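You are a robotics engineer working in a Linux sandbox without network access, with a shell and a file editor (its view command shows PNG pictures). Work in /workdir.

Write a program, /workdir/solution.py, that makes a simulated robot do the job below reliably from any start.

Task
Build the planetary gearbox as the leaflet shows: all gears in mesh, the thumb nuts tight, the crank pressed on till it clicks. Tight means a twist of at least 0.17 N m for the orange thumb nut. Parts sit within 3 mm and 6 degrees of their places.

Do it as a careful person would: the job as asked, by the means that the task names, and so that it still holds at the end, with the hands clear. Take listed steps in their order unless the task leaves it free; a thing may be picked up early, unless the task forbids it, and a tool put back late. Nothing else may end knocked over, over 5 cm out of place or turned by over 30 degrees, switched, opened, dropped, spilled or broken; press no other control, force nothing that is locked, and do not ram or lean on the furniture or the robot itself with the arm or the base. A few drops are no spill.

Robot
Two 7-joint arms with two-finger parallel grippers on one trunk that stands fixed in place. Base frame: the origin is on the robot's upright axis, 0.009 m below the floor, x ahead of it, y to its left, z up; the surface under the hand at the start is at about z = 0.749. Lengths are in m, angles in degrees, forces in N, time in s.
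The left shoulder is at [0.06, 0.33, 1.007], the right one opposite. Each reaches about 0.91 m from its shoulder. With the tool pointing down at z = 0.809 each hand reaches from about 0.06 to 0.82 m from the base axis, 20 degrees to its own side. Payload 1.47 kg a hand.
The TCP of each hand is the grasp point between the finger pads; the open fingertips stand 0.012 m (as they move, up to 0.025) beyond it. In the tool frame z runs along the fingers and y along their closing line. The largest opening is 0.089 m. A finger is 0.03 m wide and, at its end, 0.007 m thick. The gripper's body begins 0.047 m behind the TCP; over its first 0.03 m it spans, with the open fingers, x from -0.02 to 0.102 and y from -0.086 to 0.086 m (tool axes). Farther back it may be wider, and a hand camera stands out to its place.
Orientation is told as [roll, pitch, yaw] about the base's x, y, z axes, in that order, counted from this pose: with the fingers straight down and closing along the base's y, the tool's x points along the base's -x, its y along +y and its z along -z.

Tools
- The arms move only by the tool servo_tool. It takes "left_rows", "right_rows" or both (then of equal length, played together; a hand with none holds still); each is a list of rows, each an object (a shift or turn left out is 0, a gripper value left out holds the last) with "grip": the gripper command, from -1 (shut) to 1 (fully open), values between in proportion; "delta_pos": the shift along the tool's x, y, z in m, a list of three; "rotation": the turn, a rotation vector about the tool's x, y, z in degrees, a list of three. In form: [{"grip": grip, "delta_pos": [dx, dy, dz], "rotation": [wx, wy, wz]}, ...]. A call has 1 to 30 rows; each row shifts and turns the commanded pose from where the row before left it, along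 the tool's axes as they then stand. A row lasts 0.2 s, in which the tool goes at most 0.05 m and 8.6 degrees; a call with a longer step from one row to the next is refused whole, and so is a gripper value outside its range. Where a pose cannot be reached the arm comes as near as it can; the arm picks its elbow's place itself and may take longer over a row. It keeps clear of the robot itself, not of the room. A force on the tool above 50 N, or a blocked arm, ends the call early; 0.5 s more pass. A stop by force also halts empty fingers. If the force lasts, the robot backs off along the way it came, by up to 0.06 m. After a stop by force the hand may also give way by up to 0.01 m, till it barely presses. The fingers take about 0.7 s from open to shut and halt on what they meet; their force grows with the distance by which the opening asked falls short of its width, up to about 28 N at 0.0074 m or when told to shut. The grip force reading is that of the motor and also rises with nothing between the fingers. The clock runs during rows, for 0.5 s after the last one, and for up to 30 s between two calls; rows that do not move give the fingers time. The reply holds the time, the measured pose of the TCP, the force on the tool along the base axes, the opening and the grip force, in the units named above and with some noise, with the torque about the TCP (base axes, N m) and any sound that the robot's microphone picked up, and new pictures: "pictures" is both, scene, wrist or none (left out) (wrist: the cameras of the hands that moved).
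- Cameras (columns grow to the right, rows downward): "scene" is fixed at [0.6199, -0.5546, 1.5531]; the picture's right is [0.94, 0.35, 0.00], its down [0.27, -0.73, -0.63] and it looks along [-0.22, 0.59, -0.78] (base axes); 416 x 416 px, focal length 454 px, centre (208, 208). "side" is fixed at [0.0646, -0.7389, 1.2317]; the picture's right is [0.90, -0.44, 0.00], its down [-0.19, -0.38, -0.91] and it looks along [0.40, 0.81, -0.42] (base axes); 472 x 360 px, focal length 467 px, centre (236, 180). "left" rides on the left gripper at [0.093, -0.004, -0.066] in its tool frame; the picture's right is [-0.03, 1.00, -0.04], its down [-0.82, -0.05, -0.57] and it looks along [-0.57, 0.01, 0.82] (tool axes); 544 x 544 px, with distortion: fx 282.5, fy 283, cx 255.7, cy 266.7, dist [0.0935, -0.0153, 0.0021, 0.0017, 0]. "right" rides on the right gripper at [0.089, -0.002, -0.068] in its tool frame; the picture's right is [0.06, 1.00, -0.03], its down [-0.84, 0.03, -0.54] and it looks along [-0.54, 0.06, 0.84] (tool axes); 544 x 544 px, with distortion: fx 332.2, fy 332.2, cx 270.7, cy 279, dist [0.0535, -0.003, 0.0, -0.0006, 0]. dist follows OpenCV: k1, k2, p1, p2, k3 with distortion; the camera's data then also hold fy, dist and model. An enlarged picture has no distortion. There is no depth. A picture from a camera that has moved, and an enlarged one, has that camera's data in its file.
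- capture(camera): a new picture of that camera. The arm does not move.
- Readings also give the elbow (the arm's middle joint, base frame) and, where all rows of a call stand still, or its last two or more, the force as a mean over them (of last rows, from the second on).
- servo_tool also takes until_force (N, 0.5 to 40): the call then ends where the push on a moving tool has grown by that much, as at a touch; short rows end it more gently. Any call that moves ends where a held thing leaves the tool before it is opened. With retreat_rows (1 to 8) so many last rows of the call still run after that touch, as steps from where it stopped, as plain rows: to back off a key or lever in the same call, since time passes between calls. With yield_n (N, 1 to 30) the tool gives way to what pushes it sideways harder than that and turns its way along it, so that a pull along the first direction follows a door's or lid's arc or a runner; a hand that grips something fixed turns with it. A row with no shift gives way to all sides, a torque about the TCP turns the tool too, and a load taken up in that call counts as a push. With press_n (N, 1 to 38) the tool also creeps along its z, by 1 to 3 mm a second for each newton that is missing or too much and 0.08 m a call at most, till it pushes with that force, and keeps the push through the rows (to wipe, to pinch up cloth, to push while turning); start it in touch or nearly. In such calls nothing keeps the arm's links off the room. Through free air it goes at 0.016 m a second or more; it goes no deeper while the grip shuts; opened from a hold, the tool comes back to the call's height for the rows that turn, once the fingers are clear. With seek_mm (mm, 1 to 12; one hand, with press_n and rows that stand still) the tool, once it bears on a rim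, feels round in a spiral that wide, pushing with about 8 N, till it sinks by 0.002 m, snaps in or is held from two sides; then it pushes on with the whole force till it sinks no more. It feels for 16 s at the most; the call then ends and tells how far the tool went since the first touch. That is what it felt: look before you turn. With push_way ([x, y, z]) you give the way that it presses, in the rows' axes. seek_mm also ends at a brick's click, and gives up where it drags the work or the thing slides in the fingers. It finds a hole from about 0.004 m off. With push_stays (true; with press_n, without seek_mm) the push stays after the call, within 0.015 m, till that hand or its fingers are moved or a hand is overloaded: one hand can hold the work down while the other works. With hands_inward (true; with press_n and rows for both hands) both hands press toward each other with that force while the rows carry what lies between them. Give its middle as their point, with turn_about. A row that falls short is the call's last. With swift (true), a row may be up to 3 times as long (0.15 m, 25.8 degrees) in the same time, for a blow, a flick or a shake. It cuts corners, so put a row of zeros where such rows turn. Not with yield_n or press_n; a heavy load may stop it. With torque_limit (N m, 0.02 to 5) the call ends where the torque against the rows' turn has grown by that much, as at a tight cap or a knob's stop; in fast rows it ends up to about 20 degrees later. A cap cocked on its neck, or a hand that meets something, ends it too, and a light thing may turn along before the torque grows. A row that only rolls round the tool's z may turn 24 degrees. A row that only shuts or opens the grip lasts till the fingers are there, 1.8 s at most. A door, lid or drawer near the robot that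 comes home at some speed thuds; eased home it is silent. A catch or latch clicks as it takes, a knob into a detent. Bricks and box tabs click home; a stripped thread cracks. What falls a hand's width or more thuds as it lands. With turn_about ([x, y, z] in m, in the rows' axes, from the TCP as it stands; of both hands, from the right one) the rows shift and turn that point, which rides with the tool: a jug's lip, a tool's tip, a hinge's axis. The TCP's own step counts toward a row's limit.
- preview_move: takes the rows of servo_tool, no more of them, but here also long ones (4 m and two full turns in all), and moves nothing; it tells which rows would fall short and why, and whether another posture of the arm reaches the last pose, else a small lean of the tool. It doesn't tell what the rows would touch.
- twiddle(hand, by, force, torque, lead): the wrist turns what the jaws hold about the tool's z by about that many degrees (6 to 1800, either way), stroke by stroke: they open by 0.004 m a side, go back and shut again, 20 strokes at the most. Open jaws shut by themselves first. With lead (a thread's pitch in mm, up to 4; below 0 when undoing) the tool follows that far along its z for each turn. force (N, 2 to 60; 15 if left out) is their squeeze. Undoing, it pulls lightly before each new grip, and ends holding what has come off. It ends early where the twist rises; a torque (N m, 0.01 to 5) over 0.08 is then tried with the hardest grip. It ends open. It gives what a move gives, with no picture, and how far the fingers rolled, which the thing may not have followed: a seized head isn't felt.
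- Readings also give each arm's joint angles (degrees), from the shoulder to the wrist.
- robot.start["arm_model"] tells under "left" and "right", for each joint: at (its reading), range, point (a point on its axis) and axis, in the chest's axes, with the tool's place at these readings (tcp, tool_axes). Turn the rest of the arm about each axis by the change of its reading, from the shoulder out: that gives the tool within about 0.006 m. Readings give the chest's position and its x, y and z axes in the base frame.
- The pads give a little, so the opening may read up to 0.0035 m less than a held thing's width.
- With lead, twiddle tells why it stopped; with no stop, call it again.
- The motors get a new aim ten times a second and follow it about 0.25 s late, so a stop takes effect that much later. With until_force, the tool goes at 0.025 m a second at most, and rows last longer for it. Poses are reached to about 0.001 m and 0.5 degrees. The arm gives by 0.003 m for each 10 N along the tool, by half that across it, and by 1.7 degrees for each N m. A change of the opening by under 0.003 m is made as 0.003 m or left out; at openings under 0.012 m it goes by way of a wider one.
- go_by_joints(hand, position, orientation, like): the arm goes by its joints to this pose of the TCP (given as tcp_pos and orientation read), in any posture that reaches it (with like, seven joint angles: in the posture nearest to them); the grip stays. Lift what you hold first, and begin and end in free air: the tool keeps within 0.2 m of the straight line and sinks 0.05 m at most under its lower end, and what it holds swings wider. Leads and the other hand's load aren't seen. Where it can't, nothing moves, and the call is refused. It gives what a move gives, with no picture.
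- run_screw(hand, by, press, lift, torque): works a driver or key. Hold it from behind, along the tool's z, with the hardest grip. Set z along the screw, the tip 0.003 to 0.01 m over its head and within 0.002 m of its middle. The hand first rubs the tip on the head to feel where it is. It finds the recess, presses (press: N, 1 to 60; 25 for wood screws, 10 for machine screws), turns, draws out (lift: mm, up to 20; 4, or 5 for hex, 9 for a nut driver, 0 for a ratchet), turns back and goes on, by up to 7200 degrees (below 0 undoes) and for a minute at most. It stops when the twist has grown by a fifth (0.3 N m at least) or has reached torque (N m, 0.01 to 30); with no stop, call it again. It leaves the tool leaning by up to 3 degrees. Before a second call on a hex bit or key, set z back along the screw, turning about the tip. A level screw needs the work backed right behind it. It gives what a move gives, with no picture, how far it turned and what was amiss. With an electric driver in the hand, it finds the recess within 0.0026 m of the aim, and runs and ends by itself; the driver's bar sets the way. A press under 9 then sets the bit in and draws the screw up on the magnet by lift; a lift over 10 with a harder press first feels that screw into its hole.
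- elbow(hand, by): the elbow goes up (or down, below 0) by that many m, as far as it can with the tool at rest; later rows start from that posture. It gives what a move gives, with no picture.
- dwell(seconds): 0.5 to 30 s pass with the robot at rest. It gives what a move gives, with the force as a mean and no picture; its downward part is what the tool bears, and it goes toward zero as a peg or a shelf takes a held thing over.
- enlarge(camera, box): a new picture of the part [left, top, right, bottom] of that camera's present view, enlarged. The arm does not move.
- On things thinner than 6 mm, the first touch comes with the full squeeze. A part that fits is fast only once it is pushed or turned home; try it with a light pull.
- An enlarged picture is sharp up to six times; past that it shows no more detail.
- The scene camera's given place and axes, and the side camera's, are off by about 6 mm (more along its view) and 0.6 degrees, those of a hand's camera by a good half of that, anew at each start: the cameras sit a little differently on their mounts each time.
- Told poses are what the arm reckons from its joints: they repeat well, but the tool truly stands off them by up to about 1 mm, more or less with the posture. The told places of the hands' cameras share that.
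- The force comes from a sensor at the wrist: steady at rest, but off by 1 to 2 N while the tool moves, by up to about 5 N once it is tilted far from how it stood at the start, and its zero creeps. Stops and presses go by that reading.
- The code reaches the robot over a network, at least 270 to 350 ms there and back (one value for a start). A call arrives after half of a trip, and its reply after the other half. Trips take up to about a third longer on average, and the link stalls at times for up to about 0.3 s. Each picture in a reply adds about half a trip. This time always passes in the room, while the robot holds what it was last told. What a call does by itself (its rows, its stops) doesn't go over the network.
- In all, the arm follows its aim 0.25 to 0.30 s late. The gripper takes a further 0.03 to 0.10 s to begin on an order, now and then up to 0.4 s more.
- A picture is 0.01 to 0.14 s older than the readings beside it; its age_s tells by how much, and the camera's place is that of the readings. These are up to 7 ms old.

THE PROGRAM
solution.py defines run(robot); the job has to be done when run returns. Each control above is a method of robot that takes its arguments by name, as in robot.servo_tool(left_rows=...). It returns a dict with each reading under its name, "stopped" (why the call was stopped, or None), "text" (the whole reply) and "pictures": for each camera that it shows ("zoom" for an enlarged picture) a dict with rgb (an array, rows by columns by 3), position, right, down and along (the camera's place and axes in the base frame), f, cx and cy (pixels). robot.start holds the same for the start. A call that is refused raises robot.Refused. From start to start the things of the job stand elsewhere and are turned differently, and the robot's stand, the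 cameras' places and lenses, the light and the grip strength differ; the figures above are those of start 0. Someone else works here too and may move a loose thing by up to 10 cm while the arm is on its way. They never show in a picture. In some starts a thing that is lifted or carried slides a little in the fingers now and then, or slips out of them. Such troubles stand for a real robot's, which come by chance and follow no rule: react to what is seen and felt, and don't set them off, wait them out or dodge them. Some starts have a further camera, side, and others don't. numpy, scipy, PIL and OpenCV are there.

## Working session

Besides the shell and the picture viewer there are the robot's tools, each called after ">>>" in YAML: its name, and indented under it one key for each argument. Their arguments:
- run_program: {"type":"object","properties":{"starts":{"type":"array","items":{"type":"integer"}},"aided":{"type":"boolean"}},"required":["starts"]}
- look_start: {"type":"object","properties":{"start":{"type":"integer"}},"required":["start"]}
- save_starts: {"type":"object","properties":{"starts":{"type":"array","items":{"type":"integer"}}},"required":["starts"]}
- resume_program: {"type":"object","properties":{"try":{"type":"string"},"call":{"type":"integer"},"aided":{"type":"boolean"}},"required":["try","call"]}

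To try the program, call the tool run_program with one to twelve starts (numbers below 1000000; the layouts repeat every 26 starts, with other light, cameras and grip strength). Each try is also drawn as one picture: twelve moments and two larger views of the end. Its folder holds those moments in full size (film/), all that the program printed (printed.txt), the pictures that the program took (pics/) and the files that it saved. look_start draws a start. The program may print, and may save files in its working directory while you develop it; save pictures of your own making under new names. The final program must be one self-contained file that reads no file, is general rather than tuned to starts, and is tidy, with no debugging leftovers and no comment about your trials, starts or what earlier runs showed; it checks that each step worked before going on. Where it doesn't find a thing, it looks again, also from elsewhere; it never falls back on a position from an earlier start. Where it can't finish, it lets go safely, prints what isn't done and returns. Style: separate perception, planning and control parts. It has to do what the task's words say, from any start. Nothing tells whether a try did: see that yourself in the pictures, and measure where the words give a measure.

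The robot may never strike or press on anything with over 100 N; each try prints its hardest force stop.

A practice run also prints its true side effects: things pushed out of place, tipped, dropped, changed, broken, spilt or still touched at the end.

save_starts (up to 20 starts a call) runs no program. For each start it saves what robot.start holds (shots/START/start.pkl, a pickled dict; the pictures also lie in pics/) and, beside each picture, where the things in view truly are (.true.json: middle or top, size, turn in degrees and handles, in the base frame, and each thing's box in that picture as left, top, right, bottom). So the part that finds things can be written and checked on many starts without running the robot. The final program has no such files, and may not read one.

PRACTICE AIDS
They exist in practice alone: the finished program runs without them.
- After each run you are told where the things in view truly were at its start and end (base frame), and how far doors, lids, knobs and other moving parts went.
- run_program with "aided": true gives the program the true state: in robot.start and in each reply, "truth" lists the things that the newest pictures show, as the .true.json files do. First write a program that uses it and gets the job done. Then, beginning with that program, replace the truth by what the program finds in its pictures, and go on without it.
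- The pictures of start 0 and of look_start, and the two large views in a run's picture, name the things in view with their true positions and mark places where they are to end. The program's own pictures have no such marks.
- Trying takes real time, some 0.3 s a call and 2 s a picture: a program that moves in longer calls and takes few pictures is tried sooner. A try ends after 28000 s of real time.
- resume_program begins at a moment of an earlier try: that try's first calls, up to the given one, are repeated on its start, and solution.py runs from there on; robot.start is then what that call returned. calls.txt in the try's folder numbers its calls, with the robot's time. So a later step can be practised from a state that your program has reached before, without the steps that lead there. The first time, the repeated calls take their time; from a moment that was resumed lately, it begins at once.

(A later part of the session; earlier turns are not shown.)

View /workdir/v/a.png

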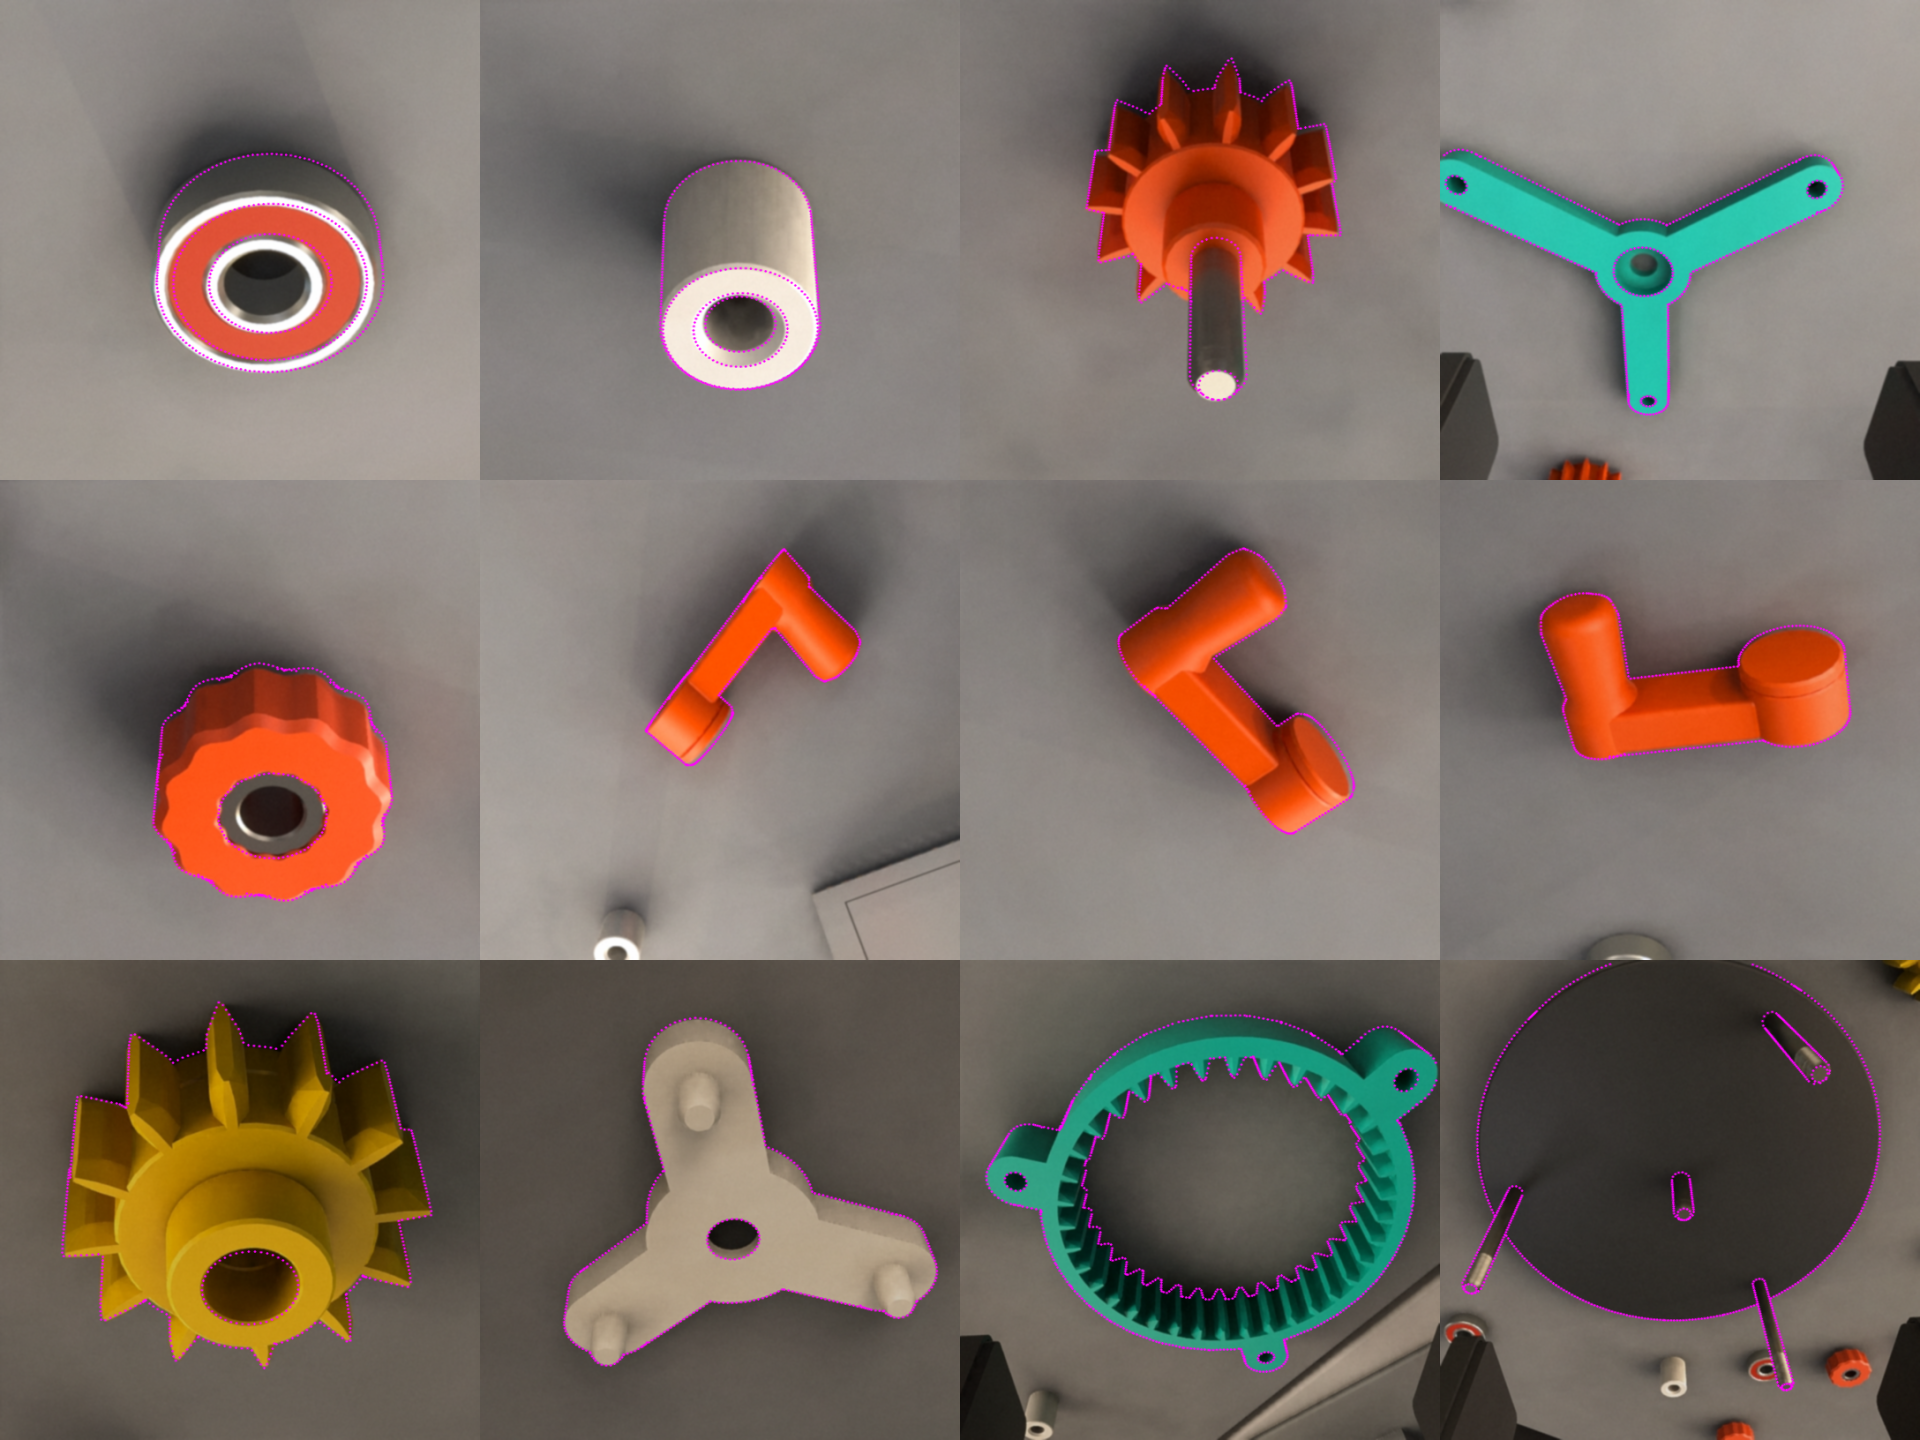

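```bash
cd /workdir && ls && cat src/10_geometry.py src/20_models.py
```

```text
dev
pics
runs
shots
solution.py
src
start0
v
"""Builds the planetary gearbox of the leaflet with a two-armed robot.

The file has five parts: geometry and the models of the parts, perception (pictures to poses), planning
(poses to grasps and paths), control (the arms) and the job itself (the leaflet's steps, each one checked).
Lengths are in metres and angles in degrees; only the models are written down in millimetres.
A pose is a 4 x 4 matrix, in the base frame unless its name says otherwise.
"""
import itertools
from collections import namedtuple
from functools import lru_cache

import cv2
import numpy as np
from scipy.optimize import least_squares
from scipy.spatial import ConvexHull, cKDTree
from scipy.spatial.transform import Rotation

# ----------------------------------------------------------------------------------------------------------------
# Geometry
# ----------------------------------------------------------------------------------------------------------------

MM = 0.001
UP = np.array([0.0, 0.0, 1.0])
FINGERS_DOWN = np.diag([-1.0, 1.0, -1.0, 1.0])


def wrap(angle, period=360.0):
    return (angle + period / 2) % period - period / 2


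def length(vectors):
    return np.linalg.norm(vectors, axis=-1)


def unit(vectors):
    return vectors / np.maximum(length(vectors), 1e-12)[..., None]


def heading(vector):
    return np.degrees(np.arctan2(vector[..., 1], vector[..., 0]))


def toward(angle):
    """The level unit vector with this heading."""
    return np.array([np.cos(np.radians(angle)), np.sin(np.radians(angle)), 0.0])


def shift(vector):
    pose = np.eye(4)
    pose[:3, 3] = vector
    return pose


def turn(x=0.0, y=0.0, z=0.0):
    """The pose of a rotation vector."""
    pose = np.eye(4)
    pose[:3, :3] = cv2.Rodrigues(np.radians(np.array([x, y, z], float)))[0]
    return pose


def turn_of(pose):
    return Rotation.from_matrix(pose[:3, :3]).as_rotvec(degrees=True)


def inverse(pose):
    return np.linalg.inv(pose)


def apply(pose, points):
    return np.asarray(points) @ pose[:3, :3].T + pose[:3, 3]


def place_of(pose):
    return pose[..., :3, 3]


def placed(pose, point):
    """The pose with the same axes at another point."""
    return shift(point - place_of(pose)) @ pose


def raised(pose, height):
    return shift(height * UP) @ pose


def yaw_of(pose):
    return heading(pose[:3, 0])


def tilt_of(pose):
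    return np.degrees(np.arccos(np.clip(pose[..., 2, 2], -1, 1)))


def level(point, yaw=0.0):
    return shift(point) @ turn(z=yaw)


def swing(start, end):
    """The smallest rotation vector that takes one direction into another."""
    axis = np.cross(start, end)
    return unit(axis) * np.degrees(np.arctan2(length(axis), np.dot(start, end)))


# ----------------------------------------------------------------------------------------------------------------
# Models: each thing is a set of convex solids and of circles on their faces; its origin is under its axis
# ----------------------------------------------------------------------------------------------------------------

PLAIN, RED, TEAL, YELLOW, WHITE = 'plain', 'red', 'teal', 'yellow', 'white'
THIRDS = (0, 120, 240)
STUD_CIRCLE, PLANET_CIRCLE = 71, 36
PIN_TOP, STUD_TOP = 40, 75

# outward is 1 where the tint lies inside the circle, -1 where it lies around it; facing is 1 on a top face.
Circle = namedtuple('Circle', 'radius z tint outward facing at', defaults=(PLAIN, 1, 1, (0, 0)))


class Solid:
    def __init__(self, tint, corners_mm):
        self.tint = tint
        self.corners = np.array(corners_mm, float) * MM
        self.faces = np.unique(ConvexHull(self.corners).equations.round(7), axis=0)
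        self.middle = self.corners.mean(axis=0)
        self.radius = length(self.corners - self.middle).max()


class Shape:
    """period is the turn about z after which the shape looks the same, 0 for a round one."""

    def __init__(self, name, tint, period, solids, circles=()):
        self.name, self.tint, self.period, self.solids, self.circles = name, tint, period, solids, circles
        self.corners = np.vstack([solid.corners for solid in solids])
        self.height = self.corners[:, 2].max()
        self.middle = (self.corners.min(axis=0) + self.corners.max(axis=0)) / 2 * (UP if period < 360 else 1)
        self.radius = length(self.corners - self.middle).max()
        self.middles = np.array([solid.middle for solid in solids])
        self.radii = np.array([solid.radius for solid in solids])


def polar(radius, angle):
    return radius * toward(angle)[:2]


def turned(tint, profile, at=(0, 0), facets=36):
    """A solid of revolution from (radius, z) pairs."""
    fuller = 1 + (np.pi / facets) ** 2 / 3
    return Solid(tint, [(*(at + polar(radius * fuller, angle)), z)
                        for radius, z in profile for angle in np.arange(facets) * 360 / facets])


def spoke(tint, angle, corners):
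    """A solid from (radius, half width, z) corners, mirrored about the ray at this angle."""
    return Solid(tint, [(*(polar(radius, angle) + polar(side * half, angle + 90)), z)
                        for radius, half, z in corners for side in (-1, 1)])


def bar(tint, angle, start, end, half, height):
    return spoke(tint, angle, [(radius, half, z) for radius in (start, end) for z in (0, height)])


def gear_teeth(tint, height):
    flank = [(14.6, 1.75), (16.3, 2.1), (18, 1.8), (19.5, 1.1), (20.6, 0.4)]
    corners = [(radius, half, z) for radius, half in flank for z in (2, height - 2)]
    corners += [(radius, half, z) for radius, half in ((14.6, 0.6), (20.6, 0.15)) for z in (0, height)]
    return [spoke(tint, angle, corners) for angle in range(0, 360, 30)]


def base_shape():
    studs = [polar(STUD_CIRCLE, angle) for angle in THIRDS]
    solids = [turned(PLAIN, [(84, 0), (84, 12.4), (83.4, 13)], facets=120),
              turned(PLAIN, [(3.8, 13), (3.8, PIN_TOP - 2), (2.6, PIN_TOP)], facets=24)]
    solids += [turned(PLAIN, [(3, 13), (3, STUD_TOP - 1.7), (2, STUD_TOP)], at, 24) for at in studs]
    return Shape('gearbox base', PLAIN, 120, solids,
                 [Circle(2.6, PIN_TOP)] + [Circle(2, STUD_TOP, at=at) for at in studs])


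def bearing_shape():
    circles = [Circle(radius, z, RED, outward, facing)
               for z, facing in ((6.7, 1), (0.3, -1)) for radius, outward in ((9.4, 1), (5.95, -1))]
    return Shape('bearing', RED, 0, [turned(PLAIN, [(10.6, 0), (11, 0.4), (11, 6.6), (10.6, 7)])], circles)


def carrier_shape():
    pins = [polar(PLANET_CIRCLE, angle) for angle in THIRDS]
    solids = [turned(WHITE, [(18, 0), (18, 9.4)])] + [bar(WHITE, angle, 0, 36, 10, 9.4) for angle in THIRDS]
    solids += [turned(WHITE, [(10, 0), (10, 9.4)], at) for at in pins]
    solids += [turned(WHITE, [(3.8, 9.4), (3.8, 16.9), (2.6, 18.9)], at, 24) for at in pins]
    return Shape('planet carrier', WHITE, 120, solids, [Circle(5.4, 9.4, WHITE, -1), Circle(12, 0, WHITE, -1, -1)])


def ring_shape():
    lugs = [polar(STUD_CIRCLE, angle) for angle in THIRDS]
    wall = [(radius, half, z) for radius, half in ((57.3, 5.1), (62.92, 5.52)) for z in (0, 24)]
    tooth = [(radius, half, z) for radius, half in ((57.4, 3.2), (51.5, 0.9)) for z in (0, 21.5)]
    tooth += [(57.4, 1, 24), (51.5, 0.3, 24)]
    solids = [spoke(TEAL, angle, corners) for angle in range(5, 360, 10) for corners in (wall, tooth)]
    solids += [bar(TEAL, angle, 60, STUD_CIRCLE, 9, 24) for angle in THIRDS]
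    solids += [turned(TEAL, [(9, 0), (9, 24)], at) for at in lugs]
    return Shape('ring gear', TEAL, 120, solids, [Circle(3.4, 24, TEAL, -1, at=at) for at in lugs])


def planet_shape():
    solids = [turned(YELLOW, [(14.6, 0), (15, 0.4), (15, 15.6), (14.6, 16)]),
              turned(YELLOW, [(9, 16), (9, 24.6), (8.6, 25)])]
    return Shape('planet gear', YELLOW, 30, solids + gear_teeth(YELLOW, 16),
                 [Circle(5.1, 25), Circle(11.4, 0, facing=-1)])


def sun_shape():
    solids = [turned(RED, [(14.6, 0), (15, 0.4), (15, 17.3), (14.6, 17.7)]),
              turned(RED, [(8, 17.7), (8, 27.2), (7.6, 27.6)]),
              turned(PLAIN, [(3.8, 27.6), (3.8, 54), (2.6, 56)], facets=24)]
    return Shape('sun gear', RED, 30, solids + gear_teeth(RED, 17.7), [Circle(2.6, 56)])


def spacer_shape():
    circles = [Circle(radius, z, PLAIN, 1, facing) for radius, z, facing in
               ((7.25, 18, 1), (4.4, 18, 1), (3.3, 17.1, 1), (7.25, 0, -1), (4.4, 0, -1), (3.3, 0.9, -1))]
    return Shape('spacer', WHITE, 0, [turned(PLAIN, [(7.1, 0), (7.5, 0.4), (7.5, 17.6), (7.1, 18)])], circles)


def bridge_shape():
    ends = [polar(STUD_CIRCLE, angle) for angle in THIRDS]
    solids = [turned(TEAL, [(18, 0), (18, 9.2)])] + [bar(TEAL, angle, 0, STUD_CIRCLE, 9, 9.2) for angle in THIRDS]
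    solids += [turned(TEAL, [(9, 0), (9, 9.2)], at) for at in ends]
    return Shape('bridge', TEAL, 120, solids, [Circle(11.2, 9.2)] + [Circle(3.4, 9.2, at=at) for at in ends])


def nut_shape():
    lobe = [(radius - inset, half, z) for radius, half in ((11.3, 3), (12.2, 1.3), (12.5, 0.4))
            for inset, z in ((1, 0), (0, 1), (0, 10), (1, 11))]
    solids = [turned(RED, [(10.7, 0), (11.7, 1), (11.7, 10), (10.7, 11)])]
    return Shape('thumb nut', RED, 30, solids + [spoke(RED, angle, lobe) for angle in range(0, 360, 30)],
                 [Circle(5.6, 11, RED, -1)])


def crank_shape():
    return Shape('crank', RED, 360, [turned(RED, [(10, 0), (10, 14), (9.2, 15)]), bar(RED, 0, 0, 38, 7, 8.5),
                                     turned(RED, [(7.5, 0), (7.5, 8.5), (6.2, 10)], (38, 0)),
                                     turned(RED, [(6.2, 10), (7.3, 26), (6.6, 28.7), (4.5, 30)], (38, 0))])


BASE, BEARING, CARRIER, RING, PLANET = base_shape(), bearing_shape(), carrier_shape(), ring_shape(), planet_shape()
SUN, SPACER, BRIDGE, NUT, CRANK = sun_shape(), spacer_shape(), bridge_shape(), nut_shape(), crank_shape()
KIT = {BEARING: 5, CARRIER: 1, RING: 1, PLANET: 3, SUN: 1, SPACER: 3, BRIDGE: 1, NUT: 3, CRANK: 1}

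FULL_GAP = 0.089


def fingertip(gap):
    """How far the fingertips stand beyond the TCP at this opening; they swing on 55 mm links."""
    return np.sqrt(0.055 ** 2 - (gap / 2 - 0.009) ** 2) - 0.0298


def hand_boxes(gap):
    """The hand as boxes in the tool frame, each as its lowest and highest corner."""
    pad, tip = gap / 2 / MM, fingertip(gap) / MM
    finger = [((-15, pad, tip - 48), (15, pad + 7, tip)),
              ((-12, pad + 7, tip - 48), (12, pad + 14, tip - 12.5)),
              ((-13, pad + 2, tip - 56), (13, pad + 27, tip - 39)),
              ((-13, pad + 2, -70), (13, 63 + 0.55 * pad, tip - 56))]
    mirrored = [((x0, -y1, z0), (x1, -y0, z1)) for (x0, y0, z0), (x1, y1, z1) in finger]
    body = [((-22, -52, -78), (33, 52, -36)), ((-57, -52, -125), (40, 52, -78)),
            ((-42, -55, -200), (42, 55, -125)), ((33, -8, -125), (90, 8, -85)), ((72, -17, -102), (116, 17, -58))]
    return np.array(finger + mirrored + body) * MM


@lru_cache(maxsize=None)
def hand_shape(gap_mm):
    return Shape('hand', PLAIN, 360, [Solid(PLAIN, list(itertools.product(*box.T / MM)))
                                      for box in hand_boxes(gap_mm * MM)[:9]])


class Part:
    """A thing as last seen. fitted tells that it sits in the gearbox."""

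    def __init__(self, shape, pose):
        self.shape, self.pose, self.fitted = shape, pose, False

    @property
    def middle(self):
        return apply(self.pose, self.shape.middle)
```

```bash
cd /workdir && cat src/30_fit.py && ls dev 2>/dev/null; for f in lib0.py tools.py t1.py; do echo "#### $f"; cat dev/$f 2>/dev/null || cat $f; done
```

```text
# ----------------------------------------------------------------------------------------------------------------
# Perception: fitting a model's outline to the edges in a picture
# ----------------------------------------------------------------------------------------------------------------

Outline = namedtuple('Outline', 'points normals tints')
Fit = namedtuple('Fit', 'pose score')


class View:
    """A picture without distortion. camera is its pose; hand is the gripper as it stands in the picture."""

    def __init__(self, rgb, camera, focal, centre, hand):
        self.camera, self.focal, self.centre, self.hand = camera, focal, np.asarray(centre) - 0.5, hand
        self.rgb = cv2.GaussianBlur(np.asarray(rgb, np.float32), (0, 0), 0.8)
        self.size = np.array(self.rgb.shape[1::-1])

    def local(self, points):
        return (points - place_of(self.camera)) @ self.camera[:3, :3]

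    def project(self, points):
        local = self.local(points)
        return self.centre + self.focal * local[..., :2] / np.maximum(local[..., 2:], 1e-6)

    def rays(self, pixels):
        return unit(np.c_[(pixels - self.centre) / self.focal, np.ones(len(pixels))] @ self.camera[:3, :3].T)

    def pixel_size(self, points):
        return np.maximum(self.local(points)[..., 2], 0.02) / self.focal

    def frames(self, points, margin=3):
        pixels = self.project(points)
        return np.all((pixels > margin) & (pixels < self.size - 1 - margin), axis=-1)


def tint_strength(rgb, tint):
    red, green, blue = rgb[..., 0], rgb[..., 1], rgb[..., 2]
    if tint == RED:
        return (red - green - 0.6 * np.abs(green - blue)) / (red + green + 20) * 1.5
    if tint == TEAL:
        return (np.minimum(green, 1.3 * blue) - red) / (red + green + 20)
    if tint == YELLOW:
        return (np.minimum(green, red) - blue - np.maximum(0.7 * red - green, 0)) / (green + blue + 20)
    return np.log((rgb.min(axis=-1) if tint == WHITE else rgb.mean(axis=-1)) + 15)


def hidden(eye, points, things, tints=None, slack=1.2 * MM):
    """Which points lie behind one of the things, or, given their tints, before a solid of the same colour."""
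    result = np.zeros(len(points), bool)
    distances = length(points - eye)
    for thing in things:
        origin = apply(inverse(thing.pose), eye)
        rays = unit(points - eye) @ thing.pose[:3, :3]
        offsets = thing.shape.middles - origin
        near = (offsets ** 2).sum(axis=1) - (rays @ offsets.T) ** 2 < thing.shape.radii ** 2
        for index in np.flatnonzero(near.any(axis=0)):
            solid, which = thing.shape.solids[index], np.flatnonzero(near[:, index] & ~result)
            slope = rays[which] @ solid.faces[:, :3].T + 1e-12
            reach = -(solid.faces[:, :3] @ origin + solid.faces[:, 3]) / slope
            enter = np.where(slope < 0, reach, 0).max(axis=1)
            matters = enter < distances[which] - slack
            if tints is not None and solid.tint != PLAIN:
                matters |= tints[which] == solid.tint
            result[which] = matters & (enter < np.where(slope > 0, reach, np.inf).min(axis=1))
    return result


def silhouette(view, shape, pose, spacing):
    starts, ends, tints = [], [], []
    for solid in shape.solids:
        corners = apply(pose, solid.corners)
        order = cv2.convexHull(view.project(corners).astype(np.float32), returnPoints=False)[:, 0]
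        starts.append(corners[order])
        ends.append(corners[np.r_[order[1:], order[0]]])
        tints += [solid.tint] * len(order)
    starts, ends = np.vstack(starts), np.vstack(ends)
    walked = np.r_[0, np.cumsum(length(ends - starts))]
    stations = np.arange(spacing / 2, walked[-1], spacing)
    edge = np.searchsorted(walked, stations) - 1
    share = (stations - walked[edge]) / np.diff(walked)[edge]
    along = unit(view.project(ends[edge]) - view.project(starts[edge]))
    return Outline(starts[edge] + (ends - starts)[edge] * share[:, None], along[:, ::-1] * [1, -1],
                   np.array(tints)[edge])


def circle_outline(view, circle, pose, spacing):
    angles = np.linspace(0, 2 * np.pi, max(12, int(2 * np.pi * circle.radius * MM / spacing)), endpoint=False)
    radial = np.c_[np.cos(angles), np.sin(angles), 0 * angles]
    points = apply(pose, (radial * circle.radius + [*circle.at, circle.z]) * MM)
    pixels = view.project(points)
    along = unit(np.roll(pixels, -1, axis=0) - np.roll(pixels, 1, axis=0))
    seen = unit(place_of(view.camera) - points) @ pose[:3, 2] * circle.facing > 0.2
    normals = along[:, ::-1] * [-1, 1] * circle.outward * circle.facing
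    return Outline(points[seen], normals[seen], np.full(seen.sum(), circle.tint))


def outline(view, shape, pose, others=(), coarseness=1.0):
    """The points of a shape's outline that the view should show, with their outward normals in the picture."""
    eye, pixel = place_of(view.camera), view.pixel_size(apply(pose, shape.middle))
    spacing = coarseness * max(1.5 * pixel, 0.3 * MM + shape.radius / 70)
    things = [view.hand, Part(shape, pose), *others]
    rim = silhouette(view, shape, pose, spacing)
    beside = rim.points + max(1.5 * pixel, 0.3 * MM) * rim.normals @ view.camera[:3, :2].T
    pieces = [rim] + [circle_outline(view, circle, pose, spacing) for circle in shape.circles]
    points, normals, tints = (np.concatenate(column) for column in zip(*pieces))
    covered = np.r_[hidden(eye, beside, things, rim.tints), hidden(eye, points[len(beside):], things, slack=2 * MM)]
    keep = view.frames(points) & ~covered
    return Outline(points[keep], normals[keep], tints[keep])


def search(view, shape, guesses, radius, others=()):
    """The guessed poses, each slid level by up to radius to where it suits the picture best; the best first."""
    pixel = view.pixel_size(apply(guesses[0], shape.middle))
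    shrink = max(1.0, (0.25 * MM + max(shape.radius / 120, radius / 60)) / pixel)
    small = cv2.resize(view.rgb, None, fx=1 / shrink, fy=1 / shrink, interpolation=cv2.INTER_AREA)
    span = int(np.ceil(radius / pixel / shrink))
    windows, fits = {}, []
    for tint in {piece.tint for piece in (*shape.solids, *shape.circles)}:
        strength = cv2.GaussianBlur(tint_strength(small, tint), (0, 0), 0.8)
        fall = -np.dstack(np.gradient(strength)[::-1])
        fall /= length(fall)[..., None] + 0.03
        fall = np.pad(fall, ((span + 1, span + 1), (span + 1, span + 1), (0, 0)))
        windows[tint] = np.lib.stride_tricks.sliding_window_view(fall, (2 * span + 1,) * 2, axis=(0, 1))
    for pose in guesses:
        edges = outline(view, shape, pose, others, coarseness=2)
        cells = np.round((view.project(edges.points) + 0.5) / shrink + 0.5).astype(int)
        total = np.zeros((2 * span + 1,) * 2)
        for tint, window in windows.items():
            mine = edges.tints == tint
            match = np.einsum('nkij,nk->nij', window[cells[mine, 1], cells[mine, 0]],
                              edges.normals[mine].astype(np.float32))
            total += (np.abs(match) if tint == PLAIN else np.maximum(match, -0.5 * match * (tint == WHITE))).sum(0)
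        row, column = np.unravel_index(total.argmax(), total.shape)
        middle = apply(pose, shape.middle)
        ray = view.rays(view.project(middle[None]) + shrink * np.array([column - span, row - span]))[0]
        moved = place_of(view.camera) + ray * (middle[2] - view.camera[2, 3]) / min(ray[2], -0.05)
        fits.append(Fit(shift(moved - middle) @ pose if total.any() else pose, total.max() / (len(cells) + 10)))
    return sorted(fits, key=lambda fit: -fit.score)


def edge_profiles(view, edges, span):
    """How strong an edge of the right colour lies at each pixel step along each outline point's normal."""
    steps = np.arange(-span - 3, span + 4)
    lines = view.project(edges.points)[:, None] + edges.normals[:, None] * steps[:, None]
    across = edges.normals[:, None, ::-1] * [1, -1]
    colours = sum(cv2.remap(view.rgb, (lines + side * across).astype(np.float32), None, cv2.INTER_LINEAR,
                            borderMode=cv2.BORDER_REPLICATE) for side in (-1, 0, 1)) / 3
    inner, outer = colours[:, 2:-4], colours[:, 4:-2]
    profiles = length(inner - outer) / (colours.mean(axis=(1, 2))[:, None] + 25)
    for tint in set(edges.tints) - {PLAIN}:
        mine = edges.tints == tint
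        strength = tint_strength(colours[mine], tint)
        fall = strength[:, 1:-5] - strength[:, 5:-1]
        profiles[mine] *= np.clip(fall / 0.12, 0.4 if tint == WHITE else 0.0, 1.0)
    return profiles


def nearest_edges(profiles, expected, width):
    """For each profile the place and strength of its best peak near the expected step."""
    before, here, after = profiles[:, :-2], profiles[:, 1:-1], profiles[:, 2:]
    steps = np.arange(here.shape[1]) - here.shape[1] // 2
    places = steps + np.clip((after - before) / (2 * (2 * here - before - after) + 1e-9), -0.5, 0.5)
    peaks = np.where((here >= before) & (here > after), here, 0)
    best = (peaks / (peaks + 0.3) * np.exp(-0.5 * ((places - expected[:, None]) / width) ** 2)).argmax(axis=1)
    rows = np.arange(len(best))
    return places[rows, best], peaks[rows, best]


def refine(views, shape, pose, spread, prior=None, axes=None, others=(), radius=1.5 * MM):
    """Pulls a pose onto the edges in the views. spread is how far it may differ from the prior: three shifts and
    three turns, along and about axes. The score is the share of the outline that then lies on an edge."""
    prior = pose if prior is None else prior
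    axes = np.eye(3) if axes is None else axes
    spread = np.r_[spread[:3], np.radians(spread[3:])] + 1e-7
    score = 0.0
    for radii in ((radius, radius, radius / 2), (radius / 2, 0.4 * MM, 0.25 * MM, 0.25 * MM)):
        sights = []
        for view in views:
            edges = outline(view, shape, pose, others)
            if len(edges.points) >= 12:
                pixel = view.pixel_size(apply(pose, shape.middle))
                profiles = edge_profiles(view, edges, int(2 * radii[0] / pixel) + 4)
                sights.append((view, apply(inverse(pose), edges.points), edges, pixel, profiles))
        if not sights:
            return Fit(pose, 0.0)
        for width in radii:
            middle = apply(pose, shape.middle)
            drift = np.r_[(middle - apply(prior, shape.middle)) @ axes,
                          np.radians(turn_of(pose @ inverse(prior))) @ axes]
            rows, wanted, matched = [np.diag(1 / spread)], [-drift / spread], []
            for view, model, edges, pixel, profiles in sights:
                points = apply(pose, model)
                now = ((view.project(points) - view.project(edges.points)) * edges.normals).sum(axis=1)
                tolerance = max(width / pixel, 1.0)
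                found, strength = nearest_edges(profiles, now, tolerance)
                miss = found - now
                local = view.local(points)
                pull = np.c_[edges.normals, -(edges.normals * local[:, :2]).sum(axis=1) / local[:, 2]]
                pull = pull * (view.focal / local[:, 2:]) @ view.camera[:3, :3].T
                trust = strength ** 2 / (strength ** 2 + 0.08 ** 2) / (1 + (2 * miss / tolerance) ** 2) ** 2
                weight = np.sqrt(trust * min(1.0, 60 / len(miss))) / max(0.4, 0.1 * MM / pixel)
                rows.append(np.c_[pull @ axes, np.cross(points - middle, pull) @ axes] * weight[:, None])
                wanted.append(miss * weight)
                matched.append((strength > 0.05) & (np.abs(miss) < max(0.9, 0.3 * MM / pixel)))
            step = np.linalg.lstsq(np.vstack(rows), np.concatenate(wanted), rcond=None)[0]
            pose = shift(middle + axes @ step[:3]) @ turn(*np.degrees(axes @ step[3:])) @ shift(-middle) @ pose
            score = np.concatenate(matched).mean()
    return Fit(pose, score)


def resting(height_spread):
    """The spread of a thing that rests on something level."""
    return np.array([0.05, 0.05, height_spread, 0, 0, 30])


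def all_turns(shape, pose):
    """The pose turned about the upright through its middle, in steps fine enough for a search."""
    period = shape.period if abs(pose[2, 2]) > 0.99 else 360
    middle = apply(pose, shape.middle)
    return [shift(middle) @ turn(z=angle) @ shift(-middle) @ pose
            for angle in np.arange(0, max(period, 1), 4 if shape.radius > 0.06 else 7.5)]


def locate(view, shape, guesses, radius, spread, others=()):
    """The best fit of a shape within radius of any of the guessed poses."""
    rough = search(view, shape, guesses, radius, others)
    return max((refine([view], shape, fit.pose, spread, others=others) for fit in rough[:2]),
               key=lambda fit: fit.score)


cal0.pkl
cranks.py
e1.py
e2.py
lib0.py
meas.py
meas2.py
meas3.py
mont.py
t1.py
tools.py
#### lib0.py
import numpy as np, cv2, pickle, time
from scipy.spatial.transform import Rotation as Rot
np.set_printoptions(precision=4, suppress=True, linewidth=200)
R0 = np.diag([-1., 1., -1.])
def Rz(a): return Rot.from_euler('z', a, degrees=True).as_matrix()
def Ry(a): return Rot.from_euler('y', a, degrees=True).as_matrix()
def Rx(a): return Rot.from_euler('x', a, degrees=True).as_matrix()
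def down(yaw, pitch=0.): return Rz(yaw) @ Ry(pitch) @ R0
def project(p, X):
    X = np.atleast_2d(X) - p['position']
    z = X @ p['along']; x = X @ p['right'] / z; y = X @ p['down'] / z
    if 'dist' in p:
        k1, k2, p1, p2, k3 = p['dist']; r = x*x + y*y; s = 1 + k1*r + k2*r*r + k3*r**3
        x, y = x*s + 2*p1*x*y + p2*(r + 2*x*x), y*s + p1*(r + 2*y*y) + 2*p2*x*y
    return np.c_[p['cx'] + p['f']*x, p['cy'] + p.get('fy', p['f'])*y]
SHOTS = {}
class Arm:
    def __init__(s, robot, side):
        s.robot, s.side = robot, side
        s.take(robot.start); s.cp, s.cR = s.p.copy(), s.R.copy()
        s.mount = None
    def take(s, r):
        k = s.side + '_'
        if k + 'tcp_pos' not in r: return
        s.p = np.array(r[k + 'tcp_pos']); s.R = Rot.from_euler('xyz', r[k + 'orientation'], degrees=True).as_matrix() @ R0
        s.o = np.array(r[k+'orientation'])
        s.F = np.array(r[k + 'wrist_force']); s.T = np.array(r[k + 'wrist_torque']); s.gap = r[k + 'finger_gap']; s.gf = r[k + 'grasp_force']
        s.q = np.array(r[k + 'joint angles']); s.last = r
    def say(s, tag=''):
        extra = [l for l in s.last['text'].split('\n') if not l.startswith(('left_', 'right_', 'chest', 'clock'))]
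        print(tag, s.side[0], 't', s.last.get('clock'), s.p, 'err', np.round((s.p - s.cp)*1000, 1), s.o, 'F', s.F, 'T', s.T, 'gap', s.gap, s.gf, s.last['stopped'] or '', extra or '')
    def send(s, rows, **kw):
        r = s.robot.servo_tool(**{s.side + '_rows': rows}, **kw); s.take(r); return r
    def rows(s, p, R, step=0.045, turn=8.0, grip=None):
        rv = Rot.from_matrix(s.cR.T @ R).as_rotvec(degrees=True)
        n = int(max(1, np.ceil(np.linalg.norm(p - s.cp)/step), np.ceil(np.linalg.norm(rv)/turn)))
        out = []; d = (p - s.cp)/n; dR = Rot.from_rotvec(rv/n, degrees=True).as_matrix()
        for i in range(n):
            row = {'delta_pos': (s.cR.T @ d).tolist(), 'rotation': (rv/n).tolist()}
            if grip is not None: row['grip'] = grip
            out.append(row); s.cR = s.cR @ dR; s.cp = s.cp + d
        return out
    def sync(s): s.cp, s.cR = s.p.copy(), s.R.copy()
    def move(s, p, R=None, step=0.045, turn=8.0, grip=None, rest=1, **kw):
        rows = s.rows(np.array(p, float), s.cR if R is None else R, step, turn, grip) + [{}]*rest
        for i in range(0, len(rows), 30):
            r = s.send([dict(x, delta_pos=x.get('delta_pos', [0, 0, 0])) for x in rows[i:i+30]], **kw)
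            if r['stopped'] or 'out of reach' in r['text']:
                s.say('!!'); s.sync(); break
        return r
    def grip(s, g, n=1):
        return s.send([{'grip': g}]*n)
    def cam(s):
        if s.mount is None:
            p = s.robot.capture(camera=s.side)['pictures'][s.side]
            s.mount = dict(p); s.mount.pop('rgb')
            s.mount['position'] = s.R.T @ (p['position'] - s.p)
            for k in ('right', 'down', 'along'): s.mount[k] = s.R.T @ p[k]
        c = dict(s.mount); c['position'] = s.p + s.R @ c['position']
        for k in ('right', 'down', 'along'): c[k] = s.R @ c[k]
        return c
    def zoom(s, X, rad, name):
        c = s.cam(); u = project(c, X)[0]; h = max(45.4, c['f']*rad/((np.array(X) - c['position']) @ c['along']))
        h = min(h, 272); u = np.clip(u, h, 544 - h)
        r = s.robot.enlarge(camera=s.side, box=[float(v) for v in (u[0]-h, u[1]-h, u[0]+h, u[1]+h)])
        p = dict(r['pictures']['zoom'], tcp=s.p.copy(), R=s.R.copy(), side=s.side, q=s.q.copy(), gap=s.gap, truth=r.get('truth'))
        SHOTS[name] = p; cv2.imwrite(name + '.png', p['rgb'][..., ::-1]); pickle.dump(SHOTS, open('shots.pkl', 'wb'))
        return p
    def shot(s, name):
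        r = s.robot.capture(camera=s.side)
        p = dict(r['pictures'][s.side], tcp=s.p.copy(), R=s.R.copy(), side=s.side, q=s.q.copy(), gap=s.gap, truth=r.get('truth'))
        SHOTS[name] = p; cv2.imwrite(name + '.png', p['rgb'][..., ::-1]); pickle.dump(SHOTS, open('shots.pkl', 'wb'))
        return p
def things(r, name): return [t for t in r['truth'] if t['name'] == name]
_log = open('log.txt', 'w'); _print = print
def print(*a): _print(*a, file=_log, flush=True)
SH = {'left': np.array([0.06, 0.33]), 'right': np.array([0.06, -0.33])}
def wrap(a): return (a + 180) % 360 - 180
def azim(side, p): d = p[:2] - SH[side]; return np.degrees(np.arctan2(d[1], d[0]))
def split(side, p, R):
    z = R[:, 2]; ax = np.cross([0, 0, -1.], z); n = np.linalg.norm(ax)
    lean = ax/n*np.arctan2(n, -z[2]) if n > 1e-9 else np.zeros(3)
    F = Rot.from_rotvec(-lean).as_matrix() @ R @ R0
    return np.r_[p, lean, wrap(np.degrees(np.arctan2(F[1, 0], F[0, 0])) - azim(side, p) - 180)]
def join(side, v): return v[:3], Rot.from_rotvec(v[3:6]).as_matrix() @ down(v[6] + azim(side, v[:3]) + 180)
def go(A, *poses, step=0.045, rest=1, **kw):
    A.sync(); rows = []
    for p, R in poses:
        p = np.array(p, float); R = A.cR if R is None else R
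        a, b = split(A.side, A.cp, A.cR), split(A.side, p, R)
        n = int(max(1, np.ceil(np.linalg.norm(p - A.cp)/step), np.ceil((abs(b[6] - a[6] + azim(A.side, p) - azim(A.side, A.cp)) + np.degrees(np.linalg.norm(b[3:6] - a[3:6])))/7.5)))
        for i in range(1, n + 1): rows += A.rows(*join(A.side, a + (b - a)*i/n), step=0.049, turn=8.5)
    rows += [{'delta_pos': [0, 0, 0]}]*rest
    for i in range(0, len(rows), 30):
        r = A.send(rows[i:i+30], **kw)
        if r['stopped'] or 'out of reach' in r['text']:
            A.say('!!'); break
    return r
def gap(A, g): return A.grip(float(np.clip(2*g/0.089 - 1, -1, 1)))
#### tools.py
import glob,pickle,time,sys,os
exec(''.join(open(f).read() for f in sorted(glob.glob('/workdir/src/*.py'))))
np.set_printoptions(precision=2,suppress=True,linewidth=200)
def draw(view,fits,text='',others=()):
    im=np.clip(view.rgb,0,255).astype(np.uint8)[...,::-1].copy()
    for shape,pose in fits:
        o=outline(view,shape,pose,others)
        for u in view.project(o.points): cv2.circle(im,tuple(np.round(u*8).astype(int)),6,(255,0,255),-1,cv2.LINE_AA,3)
    cv2.putText(im,text,(4,18),0,0.6,(0,255,255),1,cv2.LINE_AA); return im
def mont(ims,cols,size,out='/workdir/v/a.png'):
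    ims=[cv2.resize(i,(size,size),interpolation=cv2.INTER_AREA) for i in ims]
    while len(ims)%cols: ims.append(ims[0]*0)
    cv2.imwrite(out,np.vstack([np.hstack(ims[i:i+cols]) for i in range(0,len(ims),cols)]))
#### t1.py
exec(open('/workdir/dev/tools.py').read())
sys.path.insert(0,'/workdir/dev'); import meas2 as M
def V(p):
    o,A=M.cam(p,M.C(p)); T=np.eye(4); T[:3,:3]=A; T[:3,3]=o; H=np.eye(4); H[:3,:3]=p['R']; H[:3,3]=p['tcp']
    return View(p['rgb'],T,p['f'],(p['cx'],p['cy']),Part(hand_shape(round(p['gap']*1000)),H))
if __name__=='__main__':
  ims=[]
  for name,shape,xy in (('bearing',BEARING,(.481,-.103)),('spacer',SPACER,(.324,-.042)),('sun',SUN,(.339,-.303)),('bridge',BRIDGE,(.456,-.214)),('nut',NUT,(.39,-.123)),('crank',CRANK,(.565,-.10)),('planet',PLANET,(.446,.21)),('carrier',CARRIER,(.546,.229)),('ring',RING,(.367,.318)),('base',BASE,(.431,.039))):
    vs=[V(M.S6[k]) for k in M.N(name)]; zt=M.ZT[M.S6[name+'_0']['side']]/1e3
    g=level([xy[0]+.003,xy[1]-.002,zt]); gs=all_turns(shape,g); sp=resting(0.005)
    if shape is CRANK:
        gs=sum((all_turns(shape,raised(g,.0095)@turn(x=s)@shift(-shape.middle)) for s in (90,-90)),[]); sp=np.array([.05,.05,.002,10,10,30])
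    fs=[]
    for v in vs:
        t=time.time(); f=locate(v,shape,gs,0.012,sp); fs.append(f)
        print(name,(place_of(f.pose)-[0,0,zt])*1e3,'yaw %.2f score %.2f  %.2fs'%(wrap(yaw_of(f.pose),shape.period or 1),f.score,time.time()-t))
    f=refine(vs,shape,f.pose,np.array([.05,.05,.05,10,10,30])); print('   ALL',(place_of(f.pose)-[0,0,zt])*1e3,'tilt %.2f'%tilt_of(f.pose),f.score, f.pose[2,:3])
    ims+=[draw(v,[(shape,f.pose)]) for v in (vs[:1]+vs[2:] if shape is CRANK else vs[1:2])]
  mont(ims,4,480)
```

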